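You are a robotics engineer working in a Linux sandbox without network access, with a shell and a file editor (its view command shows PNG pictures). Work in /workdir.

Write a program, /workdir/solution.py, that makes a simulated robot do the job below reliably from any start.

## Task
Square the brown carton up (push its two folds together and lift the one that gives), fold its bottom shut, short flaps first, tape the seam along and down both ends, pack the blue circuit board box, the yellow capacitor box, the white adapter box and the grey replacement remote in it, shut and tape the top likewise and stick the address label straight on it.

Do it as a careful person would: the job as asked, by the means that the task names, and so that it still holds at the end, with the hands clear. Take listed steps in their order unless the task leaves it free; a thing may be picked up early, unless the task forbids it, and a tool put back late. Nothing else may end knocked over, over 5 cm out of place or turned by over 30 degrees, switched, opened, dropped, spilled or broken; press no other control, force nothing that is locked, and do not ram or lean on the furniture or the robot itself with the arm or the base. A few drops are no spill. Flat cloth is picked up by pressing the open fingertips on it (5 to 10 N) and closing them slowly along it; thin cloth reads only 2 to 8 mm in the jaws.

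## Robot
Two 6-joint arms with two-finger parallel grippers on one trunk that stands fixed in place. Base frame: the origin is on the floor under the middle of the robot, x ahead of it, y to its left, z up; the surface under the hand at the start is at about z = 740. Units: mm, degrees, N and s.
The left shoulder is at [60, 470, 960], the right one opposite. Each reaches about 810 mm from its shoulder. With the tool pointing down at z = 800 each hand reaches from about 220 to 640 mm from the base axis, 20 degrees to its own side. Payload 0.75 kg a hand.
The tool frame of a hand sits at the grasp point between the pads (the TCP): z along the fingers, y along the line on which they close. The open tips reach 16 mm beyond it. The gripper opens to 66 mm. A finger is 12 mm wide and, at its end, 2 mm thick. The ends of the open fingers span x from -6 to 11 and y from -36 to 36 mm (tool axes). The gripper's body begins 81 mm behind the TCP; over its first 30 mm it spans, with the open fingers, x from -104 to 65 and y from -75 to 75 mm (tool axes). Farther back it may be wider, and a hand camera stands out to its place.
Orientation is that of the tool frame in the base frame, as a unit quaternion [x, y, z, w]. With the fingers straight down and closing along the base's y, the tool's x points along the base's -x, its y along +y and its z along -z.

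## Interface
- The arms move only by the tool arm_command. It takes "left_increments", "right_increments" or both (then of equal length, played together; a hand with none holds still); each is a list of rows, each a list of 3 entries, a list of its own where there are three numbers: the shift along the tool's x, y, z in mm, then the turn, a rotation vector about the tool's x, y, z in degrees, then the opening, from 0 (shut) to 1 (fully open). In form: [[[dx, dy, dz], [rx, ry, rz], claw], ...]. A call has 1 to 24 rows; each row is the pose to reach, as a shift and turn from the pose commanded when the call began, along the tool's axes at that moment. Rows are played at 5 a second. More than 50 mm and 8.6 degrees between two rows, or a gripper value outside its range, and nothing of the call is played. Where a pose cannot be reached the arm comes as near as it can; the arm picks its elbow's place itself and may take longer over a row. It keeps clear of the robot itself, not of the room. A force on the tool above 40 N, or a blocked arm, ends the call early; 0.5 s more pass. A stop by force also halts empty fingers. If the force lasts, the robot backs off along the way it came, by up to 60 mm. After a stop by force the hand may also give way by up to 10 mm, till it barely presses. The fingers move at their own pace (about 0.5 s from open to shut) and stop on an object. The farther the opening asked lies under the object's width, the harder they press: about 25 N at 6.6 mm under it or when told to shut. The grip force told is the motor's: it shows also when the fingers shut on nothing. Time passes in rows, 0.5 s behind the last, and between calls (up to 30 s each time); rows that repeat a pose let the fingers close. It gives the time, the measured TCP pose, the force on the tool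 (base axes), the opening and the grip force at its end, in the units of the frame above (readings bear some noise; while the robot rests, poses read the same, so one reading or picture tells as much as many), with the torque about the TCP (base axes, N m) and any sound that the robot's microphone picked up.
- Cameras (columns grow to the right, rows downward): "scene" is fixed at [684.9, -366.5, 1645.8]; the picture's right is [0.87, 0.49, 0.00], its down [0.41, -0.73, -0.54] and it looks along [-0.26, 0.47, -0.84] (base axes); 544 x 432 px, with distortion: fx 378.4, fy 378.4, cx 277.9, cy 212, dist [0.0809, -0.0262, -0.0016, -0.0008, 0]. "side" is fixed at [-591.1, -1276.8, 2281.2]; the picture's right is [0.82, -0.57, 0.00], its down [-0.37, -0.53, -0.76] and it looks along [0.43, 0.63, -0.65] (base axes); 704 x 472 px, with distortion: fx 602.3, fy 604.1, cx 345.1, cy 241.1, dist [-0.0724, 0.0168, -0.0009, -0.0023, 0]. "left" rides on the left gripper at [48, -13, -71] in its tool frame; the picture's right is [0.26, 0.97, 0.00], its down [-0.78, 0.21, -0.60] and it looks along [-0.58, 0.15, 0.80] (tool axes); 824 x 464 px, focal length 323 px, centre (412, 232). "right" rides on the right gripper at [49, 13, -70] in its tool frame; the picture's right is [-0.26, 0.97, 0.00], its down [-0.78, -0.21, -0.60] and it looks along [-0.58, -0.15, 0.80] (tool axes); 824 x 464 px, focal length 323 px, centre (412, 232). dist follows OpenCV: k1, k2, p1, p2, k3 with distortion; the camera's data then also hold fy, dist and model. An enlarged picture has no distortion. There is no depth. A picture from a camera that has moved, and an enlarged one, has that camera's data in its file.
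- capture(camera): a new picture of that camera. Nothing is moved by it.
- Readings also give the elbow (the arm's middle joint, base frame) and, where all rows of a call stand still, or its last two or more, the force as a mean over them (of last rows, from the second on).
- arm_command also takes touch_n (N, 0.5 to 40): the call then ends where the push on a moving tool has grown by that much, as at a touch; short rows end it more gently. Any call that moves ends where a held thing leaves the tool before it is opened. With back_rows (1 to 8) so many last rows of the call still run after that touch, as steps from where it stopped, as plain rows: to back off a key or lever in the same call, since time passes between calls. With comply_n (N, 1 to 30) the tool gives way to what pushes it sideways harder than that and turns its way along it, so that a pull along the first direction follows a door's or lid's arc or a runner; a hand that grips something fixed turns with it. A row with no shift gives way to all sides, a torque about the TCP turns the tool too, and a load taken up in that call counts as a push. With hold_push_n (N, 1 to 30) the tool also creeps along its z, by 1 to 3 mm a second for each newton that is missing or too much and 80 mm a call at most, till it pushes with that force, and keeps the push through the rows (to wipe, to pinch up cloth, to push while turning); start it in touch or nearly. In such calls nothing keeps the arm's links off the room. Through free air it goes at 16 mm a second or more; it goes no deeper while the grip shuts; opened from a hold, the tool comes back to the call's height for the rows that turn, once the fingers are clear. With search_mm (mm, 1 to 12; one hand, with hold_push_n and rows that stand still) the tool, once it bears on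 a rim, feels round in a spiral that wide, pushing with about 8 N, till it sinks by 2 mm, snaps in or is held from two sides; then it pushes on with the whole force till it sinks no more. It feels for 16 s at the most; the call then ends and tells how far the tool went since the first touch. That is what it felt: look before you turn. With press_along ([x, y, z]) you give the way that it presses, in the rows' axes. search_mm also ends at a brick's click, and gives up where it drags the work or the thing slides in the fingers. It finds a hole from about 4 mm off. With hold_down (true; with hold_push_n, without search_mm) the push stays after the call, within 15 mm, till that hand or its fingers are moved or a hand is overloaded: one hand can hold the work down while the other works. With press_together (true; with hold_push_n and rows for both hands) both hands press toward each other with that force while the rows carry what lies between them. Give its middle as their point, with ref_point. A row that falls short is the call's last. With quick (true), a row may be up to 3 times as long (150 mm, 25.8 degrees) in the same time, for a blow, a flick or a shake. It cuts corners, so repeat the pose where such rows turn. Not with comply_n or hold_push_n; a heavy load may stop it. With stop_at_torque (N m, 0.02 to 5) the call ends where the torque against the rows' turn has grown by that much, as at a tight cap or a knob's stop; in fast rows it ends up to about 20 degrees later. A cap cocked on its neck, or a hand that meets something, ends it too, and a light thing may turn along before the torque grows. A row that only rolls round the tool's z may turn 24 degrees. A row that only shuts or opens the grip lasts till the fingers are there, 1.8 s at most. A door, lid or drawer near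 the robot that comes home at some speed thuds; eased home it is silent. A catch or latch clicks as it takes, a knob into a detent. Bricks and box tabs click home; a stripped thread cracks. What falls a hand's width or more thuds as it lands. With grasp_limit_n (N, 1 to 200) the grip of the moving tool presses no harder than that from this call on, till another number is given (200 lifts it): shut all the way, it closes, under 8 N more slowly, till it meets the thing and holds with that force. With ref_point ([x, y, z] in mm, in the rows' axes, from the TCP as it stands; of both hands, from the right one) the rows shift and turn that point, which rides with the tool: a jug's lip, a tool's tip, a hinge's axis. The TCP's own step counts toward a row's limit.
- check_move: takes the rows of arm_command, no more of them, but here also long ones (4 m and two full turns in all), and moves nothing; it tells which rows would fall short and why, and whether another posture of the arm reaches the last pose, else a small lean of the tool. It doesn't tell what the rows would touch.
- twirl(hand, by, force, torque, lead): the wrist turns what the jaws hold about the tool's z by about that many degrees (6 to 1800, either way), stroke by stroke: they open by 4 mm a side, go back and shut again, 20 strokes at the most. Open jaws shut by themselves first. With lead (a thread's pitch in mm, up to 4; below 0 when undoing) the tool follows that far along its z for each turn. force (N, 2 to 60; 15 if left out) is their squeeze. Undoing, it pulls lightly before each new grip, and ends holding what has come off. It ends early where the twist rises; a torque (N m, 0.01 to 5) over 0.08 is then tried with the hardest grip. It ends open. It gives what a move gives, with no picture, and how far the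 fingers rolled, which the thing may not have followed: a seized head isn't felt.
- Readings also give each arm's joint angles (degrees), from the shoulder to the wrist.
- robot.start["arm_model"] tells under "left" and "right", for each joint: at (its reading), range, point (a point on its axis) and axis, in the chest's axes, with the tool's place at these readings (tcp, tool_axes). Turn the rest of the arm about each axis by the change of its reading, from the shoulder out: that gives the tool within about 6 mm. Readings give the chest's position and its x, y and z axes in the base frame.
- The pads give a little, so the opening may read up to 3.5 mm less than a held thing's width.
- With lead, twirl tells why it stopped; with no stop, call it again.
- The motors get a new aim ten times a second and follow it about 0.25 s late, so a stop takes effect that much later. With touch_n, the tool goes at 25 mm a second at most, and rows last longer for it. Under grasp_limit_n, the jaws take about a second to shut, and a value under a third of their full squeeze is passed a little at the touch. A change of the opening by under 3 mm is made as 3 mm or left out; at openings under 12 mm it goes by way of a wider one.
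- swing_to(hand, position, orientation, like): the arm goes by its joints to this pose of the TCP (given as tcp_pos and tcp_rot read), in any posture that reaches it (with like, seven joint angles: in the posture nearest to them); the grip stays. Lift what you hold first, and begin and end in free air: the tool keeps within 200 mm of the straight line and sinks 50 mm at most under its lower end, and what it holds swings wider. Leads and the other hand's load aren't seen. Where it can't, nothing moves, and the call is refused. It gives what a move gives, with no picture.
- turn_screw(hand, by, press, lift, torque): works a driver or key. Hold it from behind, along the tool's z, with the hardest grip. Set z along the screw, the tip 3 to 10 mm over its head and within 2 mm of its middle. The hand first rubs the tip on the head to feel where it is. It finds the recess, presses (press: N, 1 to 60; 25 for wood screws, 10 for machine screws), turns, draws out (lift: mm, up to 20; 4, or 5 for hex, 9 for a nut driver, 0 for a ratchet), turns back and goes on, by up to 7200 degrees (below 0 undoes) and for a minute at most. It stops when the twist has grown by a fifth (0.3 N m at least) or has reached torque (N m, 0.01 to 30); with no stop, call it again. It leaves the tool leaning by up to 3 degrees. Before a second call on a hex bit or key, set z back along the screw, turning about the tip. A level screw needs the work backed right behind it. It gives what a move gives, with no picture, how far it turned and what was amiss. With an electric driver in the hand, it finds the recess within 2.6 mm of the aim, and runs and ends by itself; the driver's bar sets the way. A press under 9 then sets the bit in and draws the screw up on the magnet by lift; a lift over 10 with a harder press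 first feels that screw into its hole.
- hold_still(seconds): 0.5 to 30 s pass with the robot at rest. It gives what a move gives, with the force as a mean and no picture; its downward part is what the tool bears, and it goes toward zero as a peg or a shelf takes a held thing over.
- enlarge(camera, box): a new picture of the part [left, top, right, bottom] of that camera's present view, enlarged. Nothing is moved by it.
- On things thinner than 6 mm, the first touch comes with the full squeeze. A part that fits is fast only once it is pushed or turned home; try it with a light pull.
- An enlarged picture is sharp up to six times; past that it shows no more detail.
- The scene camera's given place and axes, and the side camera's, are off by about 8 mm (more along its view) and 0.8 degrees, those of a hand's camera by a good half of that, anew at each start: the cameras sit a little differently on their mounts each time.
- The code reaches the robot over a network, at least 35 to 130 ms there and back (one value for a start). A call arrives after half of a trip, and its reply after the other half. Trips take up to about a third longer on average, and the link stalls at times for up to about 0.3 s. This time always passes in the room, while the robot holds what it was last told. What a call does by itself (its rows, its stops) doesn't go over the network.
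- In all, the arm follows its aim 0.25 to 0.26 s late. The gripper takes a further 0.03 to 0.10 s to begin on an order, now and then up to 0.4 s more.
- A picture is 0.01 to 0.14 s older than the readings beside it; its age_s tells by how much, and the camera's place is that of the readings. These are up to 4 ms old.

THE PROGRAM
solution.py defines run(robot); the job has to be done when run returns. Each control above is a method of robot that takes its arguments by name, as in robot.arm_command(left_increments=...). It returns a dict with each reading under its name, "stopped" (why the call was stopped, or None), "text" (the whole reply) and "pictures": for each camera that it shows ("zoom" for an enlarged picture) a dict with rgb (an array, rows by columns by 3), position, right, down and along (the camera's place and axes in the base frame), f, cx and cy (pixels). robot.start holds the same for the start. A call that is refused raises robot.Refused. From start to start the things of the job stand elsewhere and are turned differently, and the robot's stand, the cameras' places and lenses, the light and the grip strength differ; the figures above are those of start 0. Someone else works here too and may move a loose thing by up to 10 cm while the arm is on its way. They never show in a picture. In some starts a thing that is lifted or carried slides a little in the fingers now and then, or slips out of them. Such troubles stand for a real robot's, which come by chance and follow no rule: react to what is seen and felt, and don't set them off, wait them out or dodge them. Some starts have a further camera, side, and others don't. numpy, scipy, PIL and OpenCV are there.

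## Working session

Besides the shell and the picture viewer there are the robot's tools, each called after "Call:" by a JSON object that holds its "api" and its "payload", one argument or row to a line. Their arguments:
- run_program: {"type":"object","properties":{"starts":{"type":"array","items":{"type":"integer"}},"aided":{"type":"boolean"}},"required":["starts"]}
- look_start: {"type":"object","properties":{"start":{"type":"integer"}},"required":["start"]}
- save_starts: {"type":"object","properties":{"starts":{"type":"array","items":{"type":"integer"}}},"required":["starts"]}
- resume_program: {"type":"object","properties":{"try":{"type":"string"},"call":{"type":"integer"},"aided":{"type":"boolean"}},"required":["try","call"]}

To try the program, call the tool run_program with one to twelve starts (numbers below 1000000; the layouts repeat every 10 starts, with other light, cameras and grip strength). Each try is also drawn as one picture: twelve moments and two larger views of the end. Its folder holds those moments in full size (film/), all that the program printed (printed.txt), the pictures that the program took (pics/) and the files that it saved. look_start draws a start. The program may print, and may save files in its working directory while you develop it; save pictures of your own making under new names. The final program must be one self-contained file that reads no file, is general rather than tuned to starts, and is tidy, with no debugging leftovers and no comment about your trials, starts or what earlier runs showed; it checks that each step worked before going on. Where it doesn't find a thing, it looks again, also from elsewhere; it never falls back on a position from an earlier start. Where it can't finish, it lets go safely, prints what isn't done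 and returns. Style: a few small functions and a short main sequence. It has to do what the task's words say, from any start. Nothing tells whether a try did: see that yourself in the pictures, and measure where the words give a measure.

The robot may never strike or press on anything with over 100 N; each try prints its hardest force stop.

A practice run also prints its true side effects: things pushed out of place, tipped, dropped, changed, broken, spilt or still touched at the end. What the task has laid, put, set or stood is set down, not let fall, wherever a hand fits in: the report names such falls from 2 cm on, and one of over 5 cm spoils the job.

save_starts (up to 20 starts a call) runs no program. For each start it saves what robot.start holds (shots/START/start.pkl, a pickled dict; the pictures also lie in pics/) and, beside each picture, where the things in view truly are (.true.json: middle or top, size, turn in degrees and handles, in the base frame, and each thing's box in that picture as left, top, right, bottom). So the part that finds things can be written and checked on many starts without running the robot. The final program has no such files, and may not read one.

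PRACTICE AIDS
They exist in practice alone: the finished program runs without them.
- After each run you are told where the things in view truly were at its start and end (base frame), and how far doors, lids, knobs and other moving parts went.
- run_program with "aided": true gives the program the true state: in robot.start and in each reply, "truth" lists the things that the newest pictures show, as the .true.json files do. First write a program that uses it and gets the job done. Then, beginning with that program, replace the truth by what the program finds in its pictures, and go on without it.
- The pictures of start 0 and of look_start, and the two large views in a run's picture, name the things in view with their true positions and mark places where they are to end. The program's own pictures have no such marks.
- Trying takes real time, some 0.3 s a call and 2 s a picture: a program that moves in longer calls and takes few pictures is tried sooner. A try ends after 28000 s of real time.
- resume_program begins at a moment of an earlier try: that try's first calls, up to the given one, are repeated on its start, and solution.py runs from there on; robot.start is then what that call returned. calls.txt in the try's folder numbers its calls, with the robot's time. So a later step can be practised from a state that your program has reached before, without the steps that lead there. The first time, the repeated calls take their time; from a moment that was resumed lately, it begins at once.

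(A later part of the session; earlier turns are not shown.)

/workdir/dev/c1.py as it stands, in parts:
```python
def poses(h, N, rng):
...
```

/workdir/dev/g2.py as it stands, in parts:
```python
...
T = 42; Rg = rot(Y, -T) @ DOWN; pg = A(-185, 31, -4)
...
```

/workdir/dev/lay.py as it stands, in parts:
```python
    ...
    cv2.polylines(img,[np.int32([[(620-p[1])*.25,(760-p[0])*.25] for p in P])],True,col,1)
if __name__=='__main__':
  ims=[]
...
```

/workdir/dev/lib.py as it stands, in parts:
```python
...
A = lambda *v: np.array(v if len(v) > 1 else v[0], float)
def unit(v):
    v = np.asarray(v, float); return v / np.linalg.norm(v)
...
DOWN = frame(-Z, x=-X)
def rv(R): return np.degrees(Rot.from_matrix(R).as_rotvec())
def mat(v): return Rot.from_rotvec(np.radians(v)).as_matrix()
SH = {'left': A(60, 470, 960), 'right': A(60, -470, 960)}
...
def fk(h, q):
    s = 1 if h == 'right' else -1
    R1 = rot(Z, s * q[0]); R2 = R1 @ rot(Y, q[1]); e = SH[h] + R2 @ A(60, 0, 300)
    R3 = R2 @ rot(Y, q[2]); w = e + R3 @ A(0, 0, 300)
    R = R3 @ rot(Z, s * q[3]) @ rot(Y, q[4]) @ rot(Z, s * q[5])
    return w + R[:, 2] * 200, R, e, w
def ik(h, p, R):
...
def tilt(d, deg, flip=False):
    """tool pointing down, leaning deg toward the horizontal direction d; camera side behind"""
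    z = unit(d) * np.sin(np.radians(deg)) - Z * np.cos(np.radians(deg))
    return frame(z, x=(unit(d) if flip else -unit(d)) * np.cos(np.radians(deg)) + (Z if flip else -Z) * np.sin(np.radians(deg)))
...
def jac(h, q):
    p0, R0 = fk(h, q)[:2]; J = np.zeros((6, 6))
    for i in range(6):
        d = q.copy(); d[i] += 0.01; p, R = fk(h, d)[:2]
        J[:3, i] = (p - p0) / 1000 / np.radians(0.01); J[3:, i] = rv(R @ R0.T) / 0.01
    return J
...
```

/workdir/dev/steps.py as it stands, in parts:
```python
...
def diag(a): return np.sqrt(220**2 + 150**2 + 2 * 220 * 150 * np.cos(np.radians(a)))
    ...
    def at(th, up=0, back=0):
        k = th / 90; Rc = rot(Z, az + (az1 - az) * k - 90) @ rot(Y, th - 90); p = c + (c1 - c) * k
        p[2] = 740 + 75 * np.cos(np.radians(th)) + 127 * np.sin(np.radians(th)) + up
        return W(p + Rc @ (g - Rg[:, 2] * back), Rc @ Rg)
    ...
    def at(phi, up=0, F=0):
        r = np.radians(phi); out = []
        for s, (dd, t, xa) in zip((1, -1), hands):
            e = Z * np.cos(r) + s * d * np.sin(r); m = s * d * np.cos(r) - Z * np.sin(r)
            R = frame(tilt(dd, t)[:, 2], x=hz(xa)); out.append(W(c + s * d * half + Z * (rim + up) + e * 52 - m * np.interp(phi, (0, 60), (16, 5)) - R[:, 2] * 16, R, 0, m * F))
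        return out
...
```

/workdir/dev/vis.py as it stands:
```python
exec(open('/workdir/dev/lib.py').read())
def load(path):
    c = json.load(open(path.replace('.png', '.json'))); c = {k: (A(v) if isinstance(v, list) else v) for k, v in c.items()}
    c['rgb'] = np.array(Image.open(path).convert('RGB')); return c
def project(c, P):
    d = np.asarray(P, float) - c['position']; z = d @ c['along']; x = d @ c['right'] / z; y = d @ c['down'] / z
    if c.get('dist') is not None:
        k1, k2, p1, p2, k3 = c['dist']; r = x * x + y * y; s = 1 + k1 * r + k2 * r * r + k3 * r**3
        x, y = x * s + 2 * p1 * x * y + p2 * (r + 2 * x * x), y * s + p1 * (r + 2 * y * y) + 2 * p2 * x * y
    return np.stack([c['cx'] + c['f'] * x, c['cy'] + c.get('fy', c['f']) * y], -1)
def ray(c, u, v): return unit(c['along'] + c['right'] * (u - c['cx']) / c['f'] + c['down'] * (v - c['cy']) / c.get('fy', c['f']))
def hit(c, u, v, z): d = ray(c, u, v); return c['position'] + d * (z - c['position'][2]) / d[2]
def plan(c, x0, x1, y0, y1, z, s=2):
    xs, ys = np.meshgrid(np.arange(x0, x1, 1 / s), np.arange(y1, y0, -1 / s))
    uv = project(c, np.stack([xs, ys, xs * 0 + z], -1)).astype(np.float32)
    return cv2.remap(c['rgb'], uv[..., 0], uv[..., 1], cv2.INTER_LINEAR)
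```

Call:
{"api": "run_program", "payload": {
  "starts": [3,6],
  "aided": true
}}

```text
start 3: the program ran to its end; ended at 296 s after 177 calls; force stops 0; side effects: none; picture: runs/054_start3/film.png
truly, at the start (base frame, mm): brown carton middle [421.0, 206.0, 742.0], turned -83.0 degrees; blue circuit board box middle [353.0, 543.0, 753.0], turned 30.0 degrees; brown carton inside top [376.0, 201.0, 818.0], turned -83.0 degrees; yellow capacitor box middle [340.0, 414.0, 755.0], turned -103.0 degrees; white adapter box middle [496.0, 416.0, 757.0], turned -49.0 degrees; grey replacement remote middle [451.0, -303.0, 749.0], turned -15.0 degrees; address label middle [614.0, 496.0, 815.0], turned -73.0 degrees; brown carton back bottom flap middle [350.0, 47.0, 751.0], turned to 0.0 degrees (shut 90.0, open 0.0); brown carton back wall middle [438.0, 58.0, 751.0], turned to 178.0 degrees (shut 90.0, open 0.0); brown carton right wall middle [442.0, 23.0, 744.0], turned to 2.0 degrees (shut 90.0, open 0.0); brown carton front bottom flap middle [332.0, 196.0, 742.0], turned to 0.0 degrees (shut 90.0, open 0.0); brown carton left bottom flap middle [332.0, 231.0, 748.0], turned to 0.0 degrees (shut 90.0, open 0.0); red tape gun middle [466.0, -152.0, 769.0], turned 0.0 degrees; brown carton back top flap middle [526.0, 68.0, 751.0], turned to 0.0 degrees (shut 90.0, open 0.0); brown carton left wall middle [417.0, 241.0, 748.0], turned to 2.0 degrees (shut 90.0, open 0.0); brown carton front top flap middle [509.0, 217.0, 742.0], turned to 0.0 degrees (shut 90.0, open 0.0)
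truly, at the end (base frame, mm): blue circuit board box middle [353.0, 543.0, 753.0], turned 30.0 degrees; brown carton inside top [376.0, 201.0, 818.0], turned -83.0 degrees; yellow capacitor box middle [340.0, 414.0, 755.0], turned -103.0 degrees; white adapter box middle [496.0, 416.0, 757.0], turned -49.0 degrees; grey replacement remote middle [451.0, -303.0, 749.0], turned -15.0 degrees; address label middle [614.0, 496.0, 815.0], turned -73.0 degrees; red screen brush middle [318.0, -478.0, 785.0], turned -90.0 degrees; green polish jar middle [322.0, -538.0, 769.0], turned -90.0 degrees; brown carton left bottom flap middle [332.0, 231.0, 748.0], turned to 0.0 degrees (shut 90.0, open 0.0); screen care caddy middle [502.0, -465.0, 755.0], turned -90.0 degrees; brown carton left wall middle [417.0, 241.0, 748.0], turned to 2.0 degrees (shut 90.0, open 0.0); brown carton front bottom flap middle [332.0, 196.0, 742.0], turned to 0.0 degrees (shut 90.0, open 0.0); brown carton left top flap middle [501.0, 251.0, 748.0], turned to 0.0 degrees (shut 90.0, open 0.0); red tape gun middle [466.0, -152.0, 769.0], turned 0.0 degrees; brown carton front top flap middle [509.0, 217.0, 742.0], turned to 0.0 degrees (shut 90.0, open 0.0); label feeder middle [638.0, 504.0, 777.0], turned -73.0 degrees
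truly, parts that move: brown carton back bottom flap turns from 90 (shut) to 0 (open) degrees: 0 at the start, 0 to 0 on the way, 0 at the end; brown carton back wall turns from 90 (shut) to 0 (open) degrees: 178 at the start, 178 to 178 on the way, 178 at the end; brown carton right wall turns from 90 (shut) to 0 (open) degrees: 2 at the start, 2 to 2 on the way, 2 at the end; brown carton front bottom flap turns from 90 (shut) to 0 (open) degrees: 0 at the start, 0 to 0 on the way, 0 at the end; brown carton left bottom flap turns from 90 (shut) to 0 (open) degrees: 0 at the start, 0 to 0 on the way, 0 at the end; brown carton back top flap turns from 90 (shut) to 0 (open) degrees: 0 at the start, 0 to 0 on the way, 0 at the end; brown carton left wall turns from 90 (shut) to 0 (open) degrees: 2 at the start, 2 to 2 on the way, 2 at the end; brown carton front top flap turns from 90 (shut) to 0 (open) degrees: 0 at the start, 0 to 0 on the way, 0 at the end

start 6: the program ran to its end; ended at 296 s after 177 calls; force stops 0; side effects: none; picture: runs/054_start6/film.png
truly, at the start (base frame, mm): brown carton middle [522.0, 225.0, 742.0], turned -96.0 degrees; blue circuit board box middle [369.0, 466.0, 753.0], turned -83.0 degrees; brown carton inside top [478.0, 229.0, 818.0], turned -96.0 degrees; yellow capacitor box middle [471.0, 470.0, 755.0], turned -104.0 degrees; white adapter box middle [558.0, 489.0, 757.0], turned -82.0 degrees; grey replacement remote middle [599.0, -285.0, 749.0], turned -13.0 degrees; address label middle [665.0, 526.0, 815.0], turned -114.0 degrees; brown carton back bottom flap middle [419.0, 84.0, 751.0], turned to 0.0 degrees (shut 90.0, open 0.0); brown carton right bottom flap middle [420.0, 49.0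, 744.0], turned to -0.0 degrees (shut 90.0, open 0.0); brown carton right wall middle [504.0, 40.0, 744.0], turned to 2.0 degrees (shut 90.0, open 0.0); brown carton back wall middle [508.0, 76.0, 751.0], turned to 178.0 degrees (shut 90.0, open 0.0); brown carton front bottom flap middle [434.0, 233.0, 742.0], turned to 0.0 degrees (shut 90.0, open 0.0); brown carton left bottom flap middle [441.0, 268.0, 748.0], turned to 0.0 degrees (shut 90.0, open 0.0); red tape gun middle [512.0, -129.0, 769.0], turned -13.0 degrees; brown carton right top flap middle [589.0, 32.0, 744.0], turned to -0.0 degrees (shut 90.0, open 0.0); brown carton back top flap middle [596.0, 67.0, 751.0], turned to 0.0 degrees (shut 90.0, open 0.0)
truly, at the end (base frame, mm): blue circuit board box middle [369.0, 466.0, 753.0], turned -83.0 degrees; brown carton inside top [478.0, 229.0, 818.0], turned -96.0 degrees; yellow capacitor box middle [471.0, 470.0, 755.0], turned -104.0 degrees; white adapter box middle [558.0, 489.0, 757.0], turned -82.0 degrees; grey replacement remote middle [599.0, -285.0, 749.0], turned -13.0 degrees; address label middle [665.0, 526.0, 815.0], turned -114.0 degrees; red screen brush middle [368.0, -478.0, 785.0], turned -90.0 degrees; green polish jar middle [372.0, -538.0, 769.0], turned -90.0 degrees; brown carton left bottom flap middle [441.0, 268.0, 748.0], turned to 0.0 degrees (shut 90.0, open 0.0); brown carton front bottom flap middle [434.0, 233.0, 742.0], turned to 0.0 degrees (shut 90.0, open 0.0); screen care caddy middle [552.0, -465.0, 755.0], turned -90.0 degrees; brown carton left wall middle [525.0, 260.0, 748.0], turned to 2.0 degrees (shut 90.0, open 0.0)
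truly, parts that move: brown carton back bottom flap turns from 90 (shut) to 0 (open) degrees: 0 at the start, 0 to 0 on the way, 0 at the end; brown carton right bottom flap turns from 90 (shut) to 0 (open) degrees: -0 at the start, -0 to -0 on the way, -0 at the end; brown carton right wall turns from 90 (shut) to 0 (open) degrees: 2 at the start, 2 to 2 on the way, 2 at the end; brown carton back wall turns from 90 (shut) to 0 (open) degrees: 178 at the start, 178 to 178 on the way, 178 at the end; brown carton front bottom flap turns from 90 (shut) to 0 (open) degrees: 0 at the start, 0 to 0 on the way, 0 at the end; brown carton left bottom flap turns from 90 (shut) to 0 (open) degrees: 0 at the start, 0 to 0 on the way, 0 at the end; brown carton right top flap turns from 90 (shut) to 0 (open) degrees: -0 at the start, -0 to -0 on the way, -0 at the end; brown carton back top flap turns from 90 (shut) to 0 (open) degrees: 0 at the start, 0 to 0 on the way, 0 at the end
```

```bash
cd /workdir; python3 - <<'EOF'
import pickle, numpy as np, cv2
from PIL import Image
D=pickle.load(open('runs/054_start3/cal.pkl','rb'))
print({k:(v if k!='rgb' else v.shape) for k,v in D[0][1].items()})
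M=Image.new('RGB',(1500,900))
for i,k in enumerate((1,6,7,12,13)): M.paste(Image.fromarray(D[k][1]['rgb']).resize((300,238)),(300*i,0))
for i,k in enumerate(range(15,87,6)): M.paste(Image.fromarray(D[k][1]['rgb']).resize((375,211)),(375*(i%4),240+215*(i//4)))
M.save('/tmp/m.png')
EOF
```

```text
{'position': array([ 568. , -472.3, 1638.4]), 'right': array([0.971 , 0.2393, 0.    ]), 'down': array([ 0.1999, -0.8112, -0.5495]), 'along': array([-0.1315,  0.5336, -0.8355]), 'f': 1474.4, 'cx': 422.9, 'cy': 662.3, 'age_s': 0.031, 'rgb': (435, 544, 3)}
```

View /tmp/m.png

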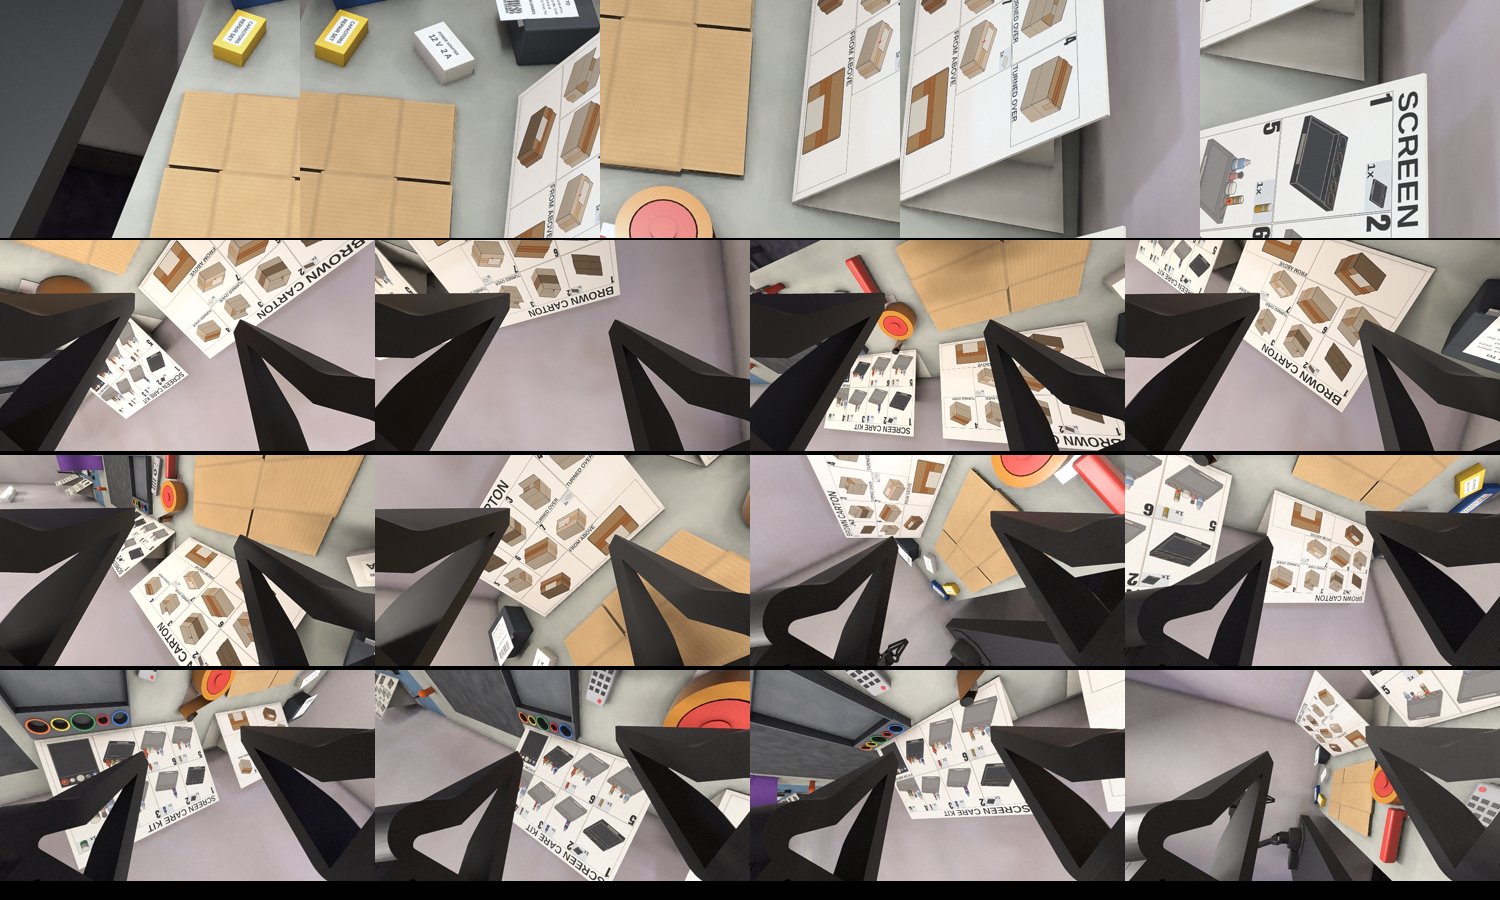

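```bash
cd /workdir/dev; cat > ba.py <<'EOF'
exec(open('/workdir/dev/vis.py').read())
import sys, itertools
from scipy.optimize import least_squares
from scipy.sparse import coo_matrix
from scipy.sparse.csgraph import connected_components
def rays(c, uv): return np.c_[(uv[:, 0] - c['cx']) / c['f'], (uv[:, 1] - c['cy']) / c['f'], np.ones(len(uv))]
def feats(c, plane, mask):
    o, e1, e2, w, h = plane; a, b = np.meshgrid(np.arange(w), np.arange(h)); P = o + a[..., None] * e1 + b[..., None] * e2
    uv = project(c, P).astype(np.float32); uv[(P - c['position']) @ c['along'] < 30] = -1
    g = cv2.remap(cv2.cvtColor(c['rgb'], cv2.COLOR_RGB2GRAY), uv, None, cv2.INTER_CUBIC); m = cv2.erode(cv2.remap(mask, uv, None, cv2.INTER_NEAREST), np.ones((9, 9)))
    k, d = cv2.SIFT_create(1200, enable_precise_upscale=True).detectAndCompute(g, m)
    if len(k) < 10: return None
    xy, i = np.unique(A([p.pt for p in k]), axis=0, return_index=True)
    for p in k: p.angle = 0
    d = cv2.SIFT_create(1200, enable_precise_upscale=True).compute(g, [k[j] for j in i])[1]
    return xy, d, project(c, o + xy[:, :1] * e1 + xy[:, 1:] * e2)
def tracks(D):
    masks = {}
    for h in SH:
        m = (np.percentile([d[1]['rgb'].max(2) for d in D if d[0] == h], 90, axis=0) > 130).astype(np.uint8); masks[h] = cv2.erode(m, np.ones((5, 5)))
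    masks['scene'] = np.ones(D[0][1]['rgb'].shape[:2], np.uint8); obs = []; links = []
    for plane in ((A(790, 480, 1040), -Y, unit(A(-0.42, 0, -1)), 1200, 380), (A(750, 650, 760), -Y, -X, 1350, 520)):
        F = [feats(d[1], plane, masks[d[0]]) for d in D]; base = []
        for i, f in enumerate(F):
            base.append(len(obs))
            if f: obs += [(i, *r) for r in rays(D[i][1], f[2])]
        for i, j in itertools.combinations(range(len(D)), 2):
            if not F[i] or not F[j]: continue
            m = A([(a.queryIdx, a.trainIdx) for a, b in cv2.BFMatcher().knnMatch(F[i][1], F[j][1], 2) if a.distance < 0.7 * b.distance]).astype(int)
            for _ in range(2):
                if len(m) < 12: break
                ok = cv2.findHomography(F[i][0][m[:, 0]], F[j][0][m[:, 1]], cv2.RANSAC, 1.5)[1].ravel() > 0
                if ok.sum() < 10: break
                links += list(m[ok] + [base[i], base[j]]); m = m[~ok]
    obs = A(obs); links = np.array(links); lab = connected_components(coo_matrix((np.ones(len(links)), links.T), (len(obs),) * 2), directed=False)[1]
    cam = obs[:, 0].astype(int); n = np.bincount(lab); u = np.bincount(np.unique(np.c_[lab, cam], axis=0)[:, 0]); k = (n[lab] >= 3) & (u[lab] >= 0.8 * n[lab])
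    return cam[k], np.unique(lab[k], return_inverse=True)[1], obs[k, 1:]
def reproj(P, Rm, cam, lab, r, w=None):
    d = np.einsum('nij,nj->ni', Rm[cam], r); d /= np.linalg.norm(d, axis=1)[:, None]; M = np.eye(3) - d[:, :, None] * d[:, None]
    if w is not None: M = M * w[:, None, None]
    S = coo_matrix((np.ones(len(lab)), (lab, np.arange(len(lab))))).tocsr()
    Xs = np.linalg.solve((S @ M.reshape(-1, 9)).reshape(-1, 3, 3) + 1e-7 * np.eye(3), (S @ np.einsum('nij,nj->ni', M, P[cam]))[..., None])[..., 0]
    v = np.einsum('nji,nj->ni', Rm[cam], Xs[lab] - P[cam]); return v[:, :2] / v[:, 2:] - r[:, :2], Xs, v[:, 2]
if __name__ == '__main__':
    d = sys.argv[1]; D = pickle.load(open(d + '/cal.pkl', 'rb')); cam, lab, r = tracks(D); print(len(cam), lab.max(), np.bincount(cam, minlength=len(D)))
    pickle.dump((cam, lab, r), open(d + '/tracks.pkl', 'wb'))
EOF
time (python3 ba.py ../runs/054_start3 & python3 ba.py ../runs/054_start6; wait)
```

```text
17581 1932 [ 13  36   0   0   0  64  79  18   9   8  42  85  49  45  13 426 203 249 183 200 357 215 173 155 131 113  27 306 255 131 158 103 273 327 259 220  98 322 144 175  77 100 144 176 253 228 205 254  30
  94 133 216  76  93 390 212 259 385 395 296 227 392 134 390 302 438 241 280 416 434 418 424 364 321 232 420 362 369 145   7  42 214 158 214 423 134 400]
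20226 2489 [ 53  24   0   4  11 102 119  53  28  45  59 163  73  45  64 412 221 281 186 364 409 110 168 154  98 169  61 358 244 116 300 128 417 382 364 431 372 499 281 392 320 325 219 383 239 148 136 409 169
 105 130 376  75  43 254 368 361 454 366 319 297 306 140 326 276 324 377 410 339 312 278 354 319 311 214 356 325 261 235  42  54 141 104 235 360 231 340]
real	2m3.061s
user	3m21.683s
sys	0m6.858s
```

```bash
cd /workdir/dev; cat > ba2.py <<'EOF'
import sys; a = sys.argv; __name__ = 'x'; exec(open('/workdir/dev/ba.py').read())
from scipy import sparse as sp
from scipy.sparse.linalg import spsolve
d = a[1]; D = pickle.load(open(d + '/cal.pkl', 'rb')); cam, lab, r = pickle.load(open(d + '/tracks.pkl', 'rb'))
f = A([x[1]['f'] for x in D])[cam]; cam = np.maximum(cam - 14, 0); C = D[14:]; f = np.minimum(f, 700)
P0 = A([c[1]['position'] for c in C]); R0 = A([np.column_stack([c[1][k] for k in ('right', 'down', 'along')]) for c in C]); R0 = Rot.from_matrix(R0).as_matrix(); P, Rm = P0.copy(), R0.copy()
e, Xs, z = reproj(P, Rm, cam, lab, r); bad = np.unique(lab[(z < 80) | (z > 1500)]); k = ~np.isin(lab, bad); cam, r, f = cam[k], r[k], f[k]; lab = np.unique(lab[k], return_inverse=True)[1]
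e, Xs, z = reproj(P, Rm, cam, lab, r); N, M, K = len(P), len(Xs), len(cam)
def skew(v): return np.cross(np.eye(3), v[:, None])
for it in range(40):
    dv = Xs[lab] - P[cam]; v = np.einsum('nji,nj->ni', Rm[cam], dv); e = (v[:, :2] / v[:, 2:] - r[:, :2]) * f[:, None]; n = np.linalg.norm(e, axis=1); s = max(0.4, 20 * 0.75**it); w = 1 / np.sqrt(1 + (n / s)**2) / 0.3
    Jv = np.zeros((K, 2, 3)); Jv[:, 0, 0] = Jv[:, 1, 1] = 1 / v[:, 2]; Jv[:, :, 2] = -v[:, :2] / v[:, 2:]**2; Jx = (Jv * (f * w)[:, None, None]) @ Rm[cam].transpose(0, 2, 1)
    Jc = np.concatenate([-Jx, Jx @ skew(dv) * np.pi / 180], 2)
    Bc = sp.bsr_matrix((Jc, cam, np.arange(K + 1)), shape=(2 * K, 6 * N)); Bx = sp.bsr_matrix((Jx, lab, np.arange(K + 1)), shape=(2 * K, 3 * M)); ew = (e * w[:, None]).ravel()
    V = np.zeros((M, 3, 3)); np.add.at(V, lab, Jx.transpose(0, 2, 1) @ Jx); Vi = sp.bsr_matrix((np.linalg.inv(V + 1e-4 * np.eye(3)), np.arange(M), np.arange(M + 1)))
    Wm = Bc.T @ Bx; pri = np.tile([1 / 15**2] * 3 + [1 / 5**2] * 3, N); x0 = np.c_[P - P0, rv(Rm @ R0.transpose(0, 2, 1))].ravel()
    H = (Bc.T @ Bc - Wm @ Vi @ Wm.T).toarray() + np.diag(pri); g = Bc.T @ ew - Wm @ (Vi @ (Bx.T @ ew)) + pri * x0
    dc = -np.linalg.solve(H, g); Xs = Xs - (Vi @ (Bx.T @ ew + Wm.T @ dc)).reshape(-1, 3); dc = dc.reshape(-1, 6); P = P + dc[:, :3]; Rm = mat(dc[:, 3:]) @ Rm
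print('median px', np.median(n), (n < 1).mean()); cnt = np.bincount(cam, n < 1)
print('scene', P[0] - P0[0], rv(Rm[0] @ R0[0].T), cnt[0])
dP = P - P0; dR = rv(Rm @ R0.transpose(0, 2, 1))
for s in (slice(1, 37), slice(37, 73)): print('pos mean', dP[s].mean(0), 'sd', dP[s].std(0), 'rot mean', dR[s].mean(0), 'sd', dR[s].std(0))
pickle.dump((P, Rm, cnt, Xs), open(d + '/poses.pkl', 'wb'))
EOF
python3 ba2.py ../runs/054_start3; python3 ba2.py ../runs/054_start6
```

```text
median px 0.2185345034290031 0.8636046574019424
scene [-4.2  9.9 -4.6] [0.3 0.1 0.9] 681.0
pos mean [ 1.4  1.1 -1.9] sd [4.8 5.8 2.7] rot mean [-1.7 -0.3  2.3] sd [0.9 0.9 0.8]
pos mean [-1.3 -1.4  2.1] sd [6.  6.2 5. ] rot mean [ 4.   0.4 -2.1] sd [1.1 1.7 1.8]
median px 0.229289018158703 0.8816279368339967
scene [  5.  -11.4  21.5] [-0.1 -0.9  0.2] 304.0
pos mean [ 1.9 -3.  -1.5] sd [3.6 3.6 3.7] rot mean [ 2.1 -0.2 -0.7] sd [1.3 1.8 1.3]
pos mean [-2.   3.3  0.9] sd [2.6 3.1 2.9] rot mean [-0.4 -0.7  1.7] sd [0.7 1.1 1.1]
```

```bash
cd /workdir/dev; cat > ba3.py <<'EOF'
import sys; a = sys.argv; __name__ = 'x'; exec(open('/workdir/dev/ba.py').read())
def data(d):
    D = pickle.load(open(d + '/cal.pkl', 'rb'))[14:]; P, Rm, cnt, Xs = pickle.load(open(d + '/poses.pkl', 'rb')); out = {}
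    for h in SH:
        I = [i for i, x in enumerate(D) if x[0] == h and cnt[i] > 60]
        p = A([D[i][2][h + '_tcp_pos'] for i in I]); R = Rot.from_quat([D[i][2][h + '_tcp_rot'] for i in I]).as_matrix(); q = A([D[i][2][h + '_joint angles'] for i in I])[:, [0, 1, 3, 4, 5, 6]]
        P0 = A([D[i][1]['position'] for i in I]); R0 = Rot.from_matrix([np.column_stack([D[i][1][k] for k in ('right', 'down', 'along')]) for i in I]).as_matrix()
        dR = Rm[I] @ R0.transpose(0, 2, 1); dp = P[I] + np.einsum('nij,nj->ni', dR, p - P0) - p
        out[h] = (q, p, R, dp, rv(dR))
    return out
if len(a) > 1:
    for d in a[1:]:
        for h, (q, p, R, dp, dr) in data(d).items():
            J = A([jac(h, x) for x in q]); J[:, :3] *= 1000 * np.pi / 180; N = len(q); y = np.c_[dp, dr]; sk = lambda v: np.cross(np.eye(3), v[:, None]); I3 = np.tile(np.eye(3), (N, 1, 1)); O = 0 * I3
            B = dict(base=np.block([[I3, -sk(p - A(500, 0, 900)) * np.pi / 180], [O, I3]]), mount=np.block([[R, O], [O, R]]), joints=J, scale=np.concatenate([p - A(500, 0, 900), 0 * p], 1)[..., None] / 100,
                     rot=np.concatenate([O, I3], 1), linp=np.concatenate([np.block([[O], [I3]]) * (p[:, k] - p[:, k].mean())[:, None, None] / 100 for k in range(3)], 2))
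            for names in (('base', 'scale'), ('base', 'scale', 'mount'), ('base', 'scale', 'mount', 'joints'), ('base', 'scale', 'mount', 'rot'), ('base', 'scale', 'mount', 'rot', 'linp')):
                Mx = np.concatenate([B[n] for n in names], 2); w = A(1, 1, 1, 5, 5, 5); x = np.linalg.solve((m := (Mx * w[:, None]).reshape(6 * N, -1)).T @ m + 1e-2 * np.eye(m.shape[1]), m.T @ (y * w).ravel()); e = y - Mx @ x
                print(h, names[-1], np.round(e.std(0), 2).tolist(), x if names[-1] in ('joints', 'rot') else '')
EOF
python3 ba3.py ../runs/054_start3 ../runs/054_start6
```

```text
Traceback (most recent call last):
  File "/workdir/dev/ba3.py", line 13, in <module>
    for h, (q, p, R, dp, dr) in data(d).items():
                                ~~~~^^^
  File "/workdir/dev/ba3.py", line 6, in data
    p = A([D[i][2][h + '_tcp_pos'] for i in I]); R = Rot.from_quat([D[i][2][h + '_tcp_rot'] for i in I]).as_matrix(); q = A([D[i][2][h + '_joint angles'] for i in I])[:, [0, 1, 3, 4, 5, 6]]
           ~~~~~~~^^^^^^^^^^^^^^^^
KeyError: 'left_tcp_pos'
```

```bash
cd /workdir/dev; python3 - <<'EOF'
s=open('ba3.py').read()
s=s.replace("out = {}\n","out = {}\n    L = [e['r'] for e in pickle.load(open(d + '/log.pkl', 'rb'))]; D = [D[0]] + [(x[0], x[1], r) for x, r in zip(D[1:], L[2:38] + L[39:75])]\n")
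open('ba3.py','w').write(s)
EOF
python3 ba3.py ../runs/054_start3 ../runs/054_start6
```

```text
left scale [5.88, 4.59, 4.75, 0.92, 0.73, 0.84] 
left mount [1.22, 1.41, 1.75, 0.45, 0.58, 0.56] 
left joints [0.27, 0.28, 0.24, 0.04, 0.04, 0.04] [-2.6  2.8  0.4 -0.2 -0.9  0.2 -1.  -7.1  2.9  1.2 -0.1 -0.3 -0.9 -0.4 -0.  -0.1  0.6 -1.   1.3]
left rot [0.93, 1.29, 1.13, 0.47, 0.53, 0.55] [ 4.4  2.  -1.9 -0.  -1.4  0.3 -0.4 -7.1  2.4 -2.6 -0.1 -0.5 -1.8 -0.9  0.5  0.7]
left linp [0.93, 1.29, 1.13, 0.4, 0.46, 0.47] 
right scale [9.23, 7.94, 11.25, 1.12, 1.7, 1.81] 
right mount [6.02, 4.57, 10.32, 1.03, 2.02, 1.64] 
right joints [0.44, 0.41, 0.59, 0.04, 0.07, 0.04] [-2.1 -2.3 -0.9  0.2 -0.5 -0.  -1.3 -4.3 -4.4 -5.8 -0.2 -0.   0.4 -0.7 -0.5  0.2  3.8 -2.4  0.3]
right rot [4.08, 4.27, 6.76, 1.2, 1.59, 1.58] [  6.    2.9  -7.1  -0.6  -1.3   0.5   0.4  -3.7  -1.3 -12.6  -0.2  -0.7  -1.1   5.1   2.2  -3.2]
right linp [4.08, 4.27, 6.76, 1.07, 0.99, 1.31] 
left scale [5.23, 5.9, 7.63, 1.32, 1.71, 1.25] 
left mount [5.85, 6.22, 8.28, 0.71, 1.21, 0.92] 
left joints [0.31, 0.34, 0.43, 0.04, 0.07, 0.04] [ 1.2 -1.4 -3.8  0.2  0.5 -0.1  1.2  0.4 -3.   3.9 -0.   0.3 -1.2  0.7 -0.2 -0.1 -3.6  0.7  0.7]
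left rot [3.88, 5.28, 4.68, 0.53, 0.9, 0.64] [-2.1 -3.3  4.2 -1.1  1.5  0.6  1.  -0.1  0.4  6.7  0.2  0.5 -4.   5.  -3.4 -3.8]
left linp [3.88, 5.28, 4.68, 0.32, 0.36, 0.39] 
right scale [3.06, 3.34, 3.22, 0.69, 1.14, 1.09] 
right mount [1.41, 1.4, 1.87, 0.67, 0.64, 0.88] 
right joints [0.36, 0.41, 0.54, 0.04, 0.05, 0.05] [ 1.   1.4  0.4  0.1  0.1 -0.2  1.   3.1  0.3 -0.9 -0.1  0.3 -1.3  0.5  0.1  0.1 -0.  -1.6 -0.6]
right rot [1.12, 1.35, 1.86, 0.66, 0.64, 0.88] [ 0.8 10.9 -4.3  0.2  0.5  0.4  1.9  2.8  0.3 -5.1 -0.2 -0.1 -1.8  0.2 -0.8  0.2]
right linp [1.12, 1.35, 1.86, 0.52, 0.6, 0.79] 
```

```bash
cd /workdir/dev
cat > cal.py <<'EOF'
exec(open('/workdir/dev/vis.py').read())
import sys, itertools, time
from scipy.optimize import least_squares
def features(c):
    out = []
    for o, e1, e2, size in ((A(790, 480, 1040), -Y, unit(A(-0.42, 0, -1)), (380, 1200)), (A(750, 650, 760), -Y, -X, (520, 1350))):
        b, a = np.indices(size); P = o + a[..., None] * e1 + b[..., None] * e2
        uv = project(c, P).astype(np.float32); uv[(P - c['position']) @ c['along'] < 30] = -1
        g = cv2.remap(cv2.cvtColor(c['rgb'], cv2.COLOR_RGB2GRAY), uv, None, cv2.INTER_CUBIC)
        k, d = cv2.SIFT_create(1500, enable_precise_upscale=True).detectAndCompute(g, None)
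        xy = A([p.pt for p in k]).reshape(-1, 2); r = (o + xy[:, :1] * e1 + xy[:, 1:] * e2 - c['position']); out.append((xy, d, r / np.linalg.norm(r, axis=1)[:, None]))
    return out
def pairs(F, G):
    out = []
    for (xy, d, r), (xy2, d2, r2) in zip(F, G):
        if min(len(xy), len(xy2)) < 10: continue
        m = np.array([(a.queryIdx, a.trainIdx) for a, b in cv2.BFMatcher().knnMatch(d, d2, 2) if a.distance < 0.75 * b.distance])
        for _ in range(3):
            if len(m) < 10: break
            ok = cv2.findHomography(xy[m[:, 0]], xy2[m[:, 1]], cv2.RANSAC, 1.5)[1].ravel() > 0
            if ok.sum() < 10: break
            out += list(np.c_[r[m[ok, 0]], r2[m[ok, 1]]]); m = m[~ok]
    return A(out).reshape(-1, 6)
def fix(D, x, SAG=0):
    P, Rm = [], []
    for h, c, q in D:
        if h == 'scene': P.append(c['position'] + x[24:27]); Rm.append(mat(x[27:30])); continue
        v = x[:12] if h == 'left' else x[12:24]; p0, R0, e, w = fk(h, q); dq = v[:6].copy()
        if len(x) > 30:
            rad = unit((w - SH[h]) * [1, 1, 0]); g = A((e - SH[h]) @ rad, (w - e) @ rad, (p0 - w) @ rad) / 300; dq[1] += x[30] * (g @ [0.98, 0.7, 0.38]); dq[2] += x[31] * (g @ [0, 0.7, 0.38]); dq[3:5] += x[32:34] * (jac(h, q)[2, 3:5] * -5)
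        p1, R1 = fk(h, q + dq)[:2]
        P.append(p1 + R1 @ (R0.T @ (c['position'] - p0) + v[6:9])); Rm.append(R1 @ mat(v[9:12]) @ R0.T)
    return A(P), A(Rm)
SIG = A(([1, 0.5, 0.5, 3, 3, 3] + [3] * 3 + [0.3] * 3) * 2 + [7] * 3 + [0.6] * 3)
def solve(D, M, sag=False):
    I, J, r = (np.concatenate(v) for v in zip(*[(np.full(len(m), i), np.full(len(m), j), m) for (i, j), m in M.items() if len(m)])); sig = np.r_[SIG, [1] * 4 * sag]
    def gaps(x):
        P, Rm = fix(D, x); b = P[J] - P[I]; d1 = np.einsum('nij,nj->ni', Rm[I], r[:, :3]); d2 = np.einsum('nij,nj->ni', Rm[J], r[:, 3:]); n1, n2 = np.cross(b, d1), np.cross(b, d2)
        return 323 * (n1 * d2).sum(1) / np.sqrt((n1**2 + n2**2).sum(1))
    x = np.zeros(len(sig))
    for s in (10, 3, 1, 0.4):
        def res(x): e = gaps(x); return np.r_[e / np.sqrt(np.hypot(1, e / s)**1.5) / s * 0.5, x / sig]
        x = least_squares(res, x, x_scale=sig, max_nfev=8).x
    return x, np.median(np.abs(gaps(x))), len(I)
def loadrun(d):
    D = pickle.load(open(d + '/cal.pkl', 'rb')); L = [e['r'] for e in pickle.load(open(d + '/log.pkl', 'rb'))]
    return [(h, c, None) for h, c, _ in D[:15]] + [(x[0], x[1], A(r[x[0] + '_joint angles'])[[0, 1, 3, 4, 5, 6]]) for x, r in zip(D[15:], L[2:38] + L[39:75])]
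if __name__ == '__main__':
    cv2.setNumThreads(1); d = sys.argv[1]; D = loadrun(d); t = time.time(); F = [features(x[1]) for x in D]; print(time.time() - t)
    M = {(i, j): pairs(F[i], F[j]) for i, j in itertools.combinations(range(len(D)), 2) if j >= 15}; print(time.time() - t); pickle.dump(M, open(d + '/pairs.pkl', 'wb'))
    np.set_printoptions(precision=2)
    for sag in (0, 1):
        x, e, n = solve(D, {k: v[::4] for k, v in M.items()}, sag); print(e, n, '\n', x[:12], '\n', x[12:24], '\n', x[24:]); np.save(d + f'/x{sag}.npy', x)
EOF
time (python3 cal.py ../runs/054_start3 > /tmp/a & python3 cal.py ../runs/054_start6 > /tmp/b; wait; cat /tmp/a /tmp/b)
```

```text
25.606069803237915
264.818608045578
0.21106212573252908 39983 
 [-0.68 -0.19 -0.08  0.59 -0.95  2.1  -5.98  2.41  0.97 -0.09 -0.34 -0.1 ] 
 [-1.   -0.39  0.12  3.87 -2.55  0.55 -3.46 -4.42 -5.3  -0.21 -0.05  0.05] 
 [10.06  4.68  4.17  0.21  0.82  0.89]
0.2067123065710383 39983 
 [-0.66 -0.33 -0.    0.59 -0.95  2.08 -6.08  2.28  0.67 -0.1  -0.33 -0.11] 
 [-0.99 -0.54  0.23  3.87 -2.53  0.58 -3.49 -4.28 -5.68 -0.19 -0.04  0.02] 
 [ 8.94  4.77  5.02  0.2   0.78  0.86  0.05 -0.07 -0.05 -0.04]
24.281423091888428
148.16536784172058
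0.19703869363072038 30798 
 [ 0.75  0.18 -0.2  -3.58  0.75  2.04 -0.65 -3.63  4.77 -0.08  0.37  0.06] 
 [ 0.53 -0.06  0.11 -0.03 -1.59 -1.86  2.3  -0.13  0.04 -0.11  0.26 -0.07] 
 [ 4.2  -5.44  8.98 -0.1  -1.25  0.33]
0.19515869559903448 30798 
 [ 0.77  0.2  -0.18 -3.58  0.75  2.04 -0.57 -3.47  4.92 -0.06  0.36  0.06] 
 [ 0.53 -0.04  0.13 -0.03 -1.59 -1.83  2.37 -0.16  0.08 -0.12  0.25 -0.1 ] 
 [ 4.55 -5.29  8.66 -0.1  -1.21  0.32 -0.   -0.01  0.04  0.01]
real	5m55.528s
user	9m57.233s
sys	0m6.528s
```

```bash
cd /workdir/dev; cat > cal2.py <<'EOF'
import sys; a = sys.argv; __name__ = 'x'; exec(open('/workdir/dev/cal.py').read())
def err(D, x, x0):
    e = []
    for k, h in enumerate(SH):
        for p, R in ((A(420, 0, 800), tilt(-Y if k == 0 else Y, 45)), (A(420, 300 - 600 * k, 760), DOWN), (A(420, 100 - 200 * k, 850), tilt(X, 60))):
            q = ik(h, p, R)[0]; e.append(np.linalg.norm(fk(h, q + x[12 * k:12 * k + 6])[0] - fk(h, q + x0[12 * k:12 * k + 6])[0]))
    c = D[0][1]['position']; s = []
    for P in (A(420, 0, 800), A(400, 480, 760), A(450, -300, 750), A(30, -150, 860)):
        d = mat(x[27:30]) @ mat(x0[27:30]).T @ (P - c - x0[24:27]); o = c + x[24:27]; s.append(np.linalg.norm(o + d * (P[2] - o[2]) / d[2] - P))
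    return A(max(e), *s)
d = a[1]; D = loadrun(d); M = pickle.load(open(d + '/pairs.pkl', 'rb')); x0 = np.load(d + '/x0.npy'); rng = np.random.default_rng(0)
for n in (5, 8):
    for k in range(4):
        I = list(range(15)) + list(15 + rng.choice(36, n, False)) + list(51 + rng.choice(36, n, False)); t = time.time()
        x, e, m = solve([D[i] for i in I], {(I.index(i), I.index(j)): v for (i, j), v in M.items() if i in I and j in I}); print(n, round(e, 2), m, err(D, x, x0), round(time.time() - t))
P, Rm = fix(D[:15], x0); T = {t['name']: t for t in json.load(open(f'/workdir/shots/{d[-1]}/pics/000_scene.true.json'))['things']}; ims = []
for i in (5, 6, 7):
    c = dict(D[i][1]); c['position'] = P[i]
    for k in ('right', 'down', 'along'): c[k] = Rm[i] @ c[k]
    im = c['rgb'].copy()
    for t in T.values():
        if 'size' in t and 'centre' in t:
            G = rot(Z, t['yaw']); Q = [A(t['centre']) + G @ (A(t['size']) * [i, j, 1] / 2) for i, j in ((1, 1), (1, -1), (-1, -1), (-1, 1))]
            for p in project(c, Q): cv2.circle(im, tuple((p * 16).astype(int)), 24, (255, 0, 0), -1, cv2.LINE_AA, 4)
    ims.append(im)
Image.fromarray(np.hstack(ims)).save(f'/tmp/v{d[-1]}.png')
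EOF
export OMP_NUM_THREADS=1 OPENBLAS_NUM_THREADS=1; python3 cal2.py ../runs/054_start3 > /tmp/a & python3 cal2.py ../runs/054_start6 > /tmp/b; wait; cat /tmp/a /tmp/b; python3 -c "
from PIL import Image; import numpy as np
Image.fromarray(np.vstack([np.array(Image.open(f'/tmp/v{k}.png')) for k in (3,6)])).save('/tmp/m.png')"
```

```text
5 0.12 3371 [2.  2.4 1.7 2.9 4.1] 2
5 0.14 3765 [3.2 2.9 0.7 4.6 3.7] 2
5 0.11 3726 [1.9 0.7 1.9 0.5 0.5] 2
5 0.14 3546 [2.1 1.7 0.8 2.8 2.1] 2
8 0.16 11184 [1.9 2.  1.1 2.4 1.9] 4
8 0.15 10057 [0.6 0.3 0.6 0.5 0.7] 4
8 0.13 9470 [0.8 0.5 0.8 1.1 0.7] 4
8 0.13 5947 [1.1 0.  0.7 0.2 0.1] 3
5 0.11 2350 [2.9 2.3 3.  1.9 1.7] 2
5 0.11 2232 [4.1 3.5 3.  4.3 1.6] 2
5 0.19 2636 [10.8  9.  10.6  8.5  8.9] 2
5 0.14 1785 [2.2 1.5 2.2 1.6 0.6] 1
8 0.16 8420 [1.5 1.2 1.7 1.5 0.4] 4
8 0.16 7210 [0.9 0.5 0.6 0.6 0.3] 4
8 0.13 7323 [0.9 0.7 1.3 0.6 0.1] 3
8 0.14 5344 [1.6 1.1 2.  0.5 0.9] 3
```

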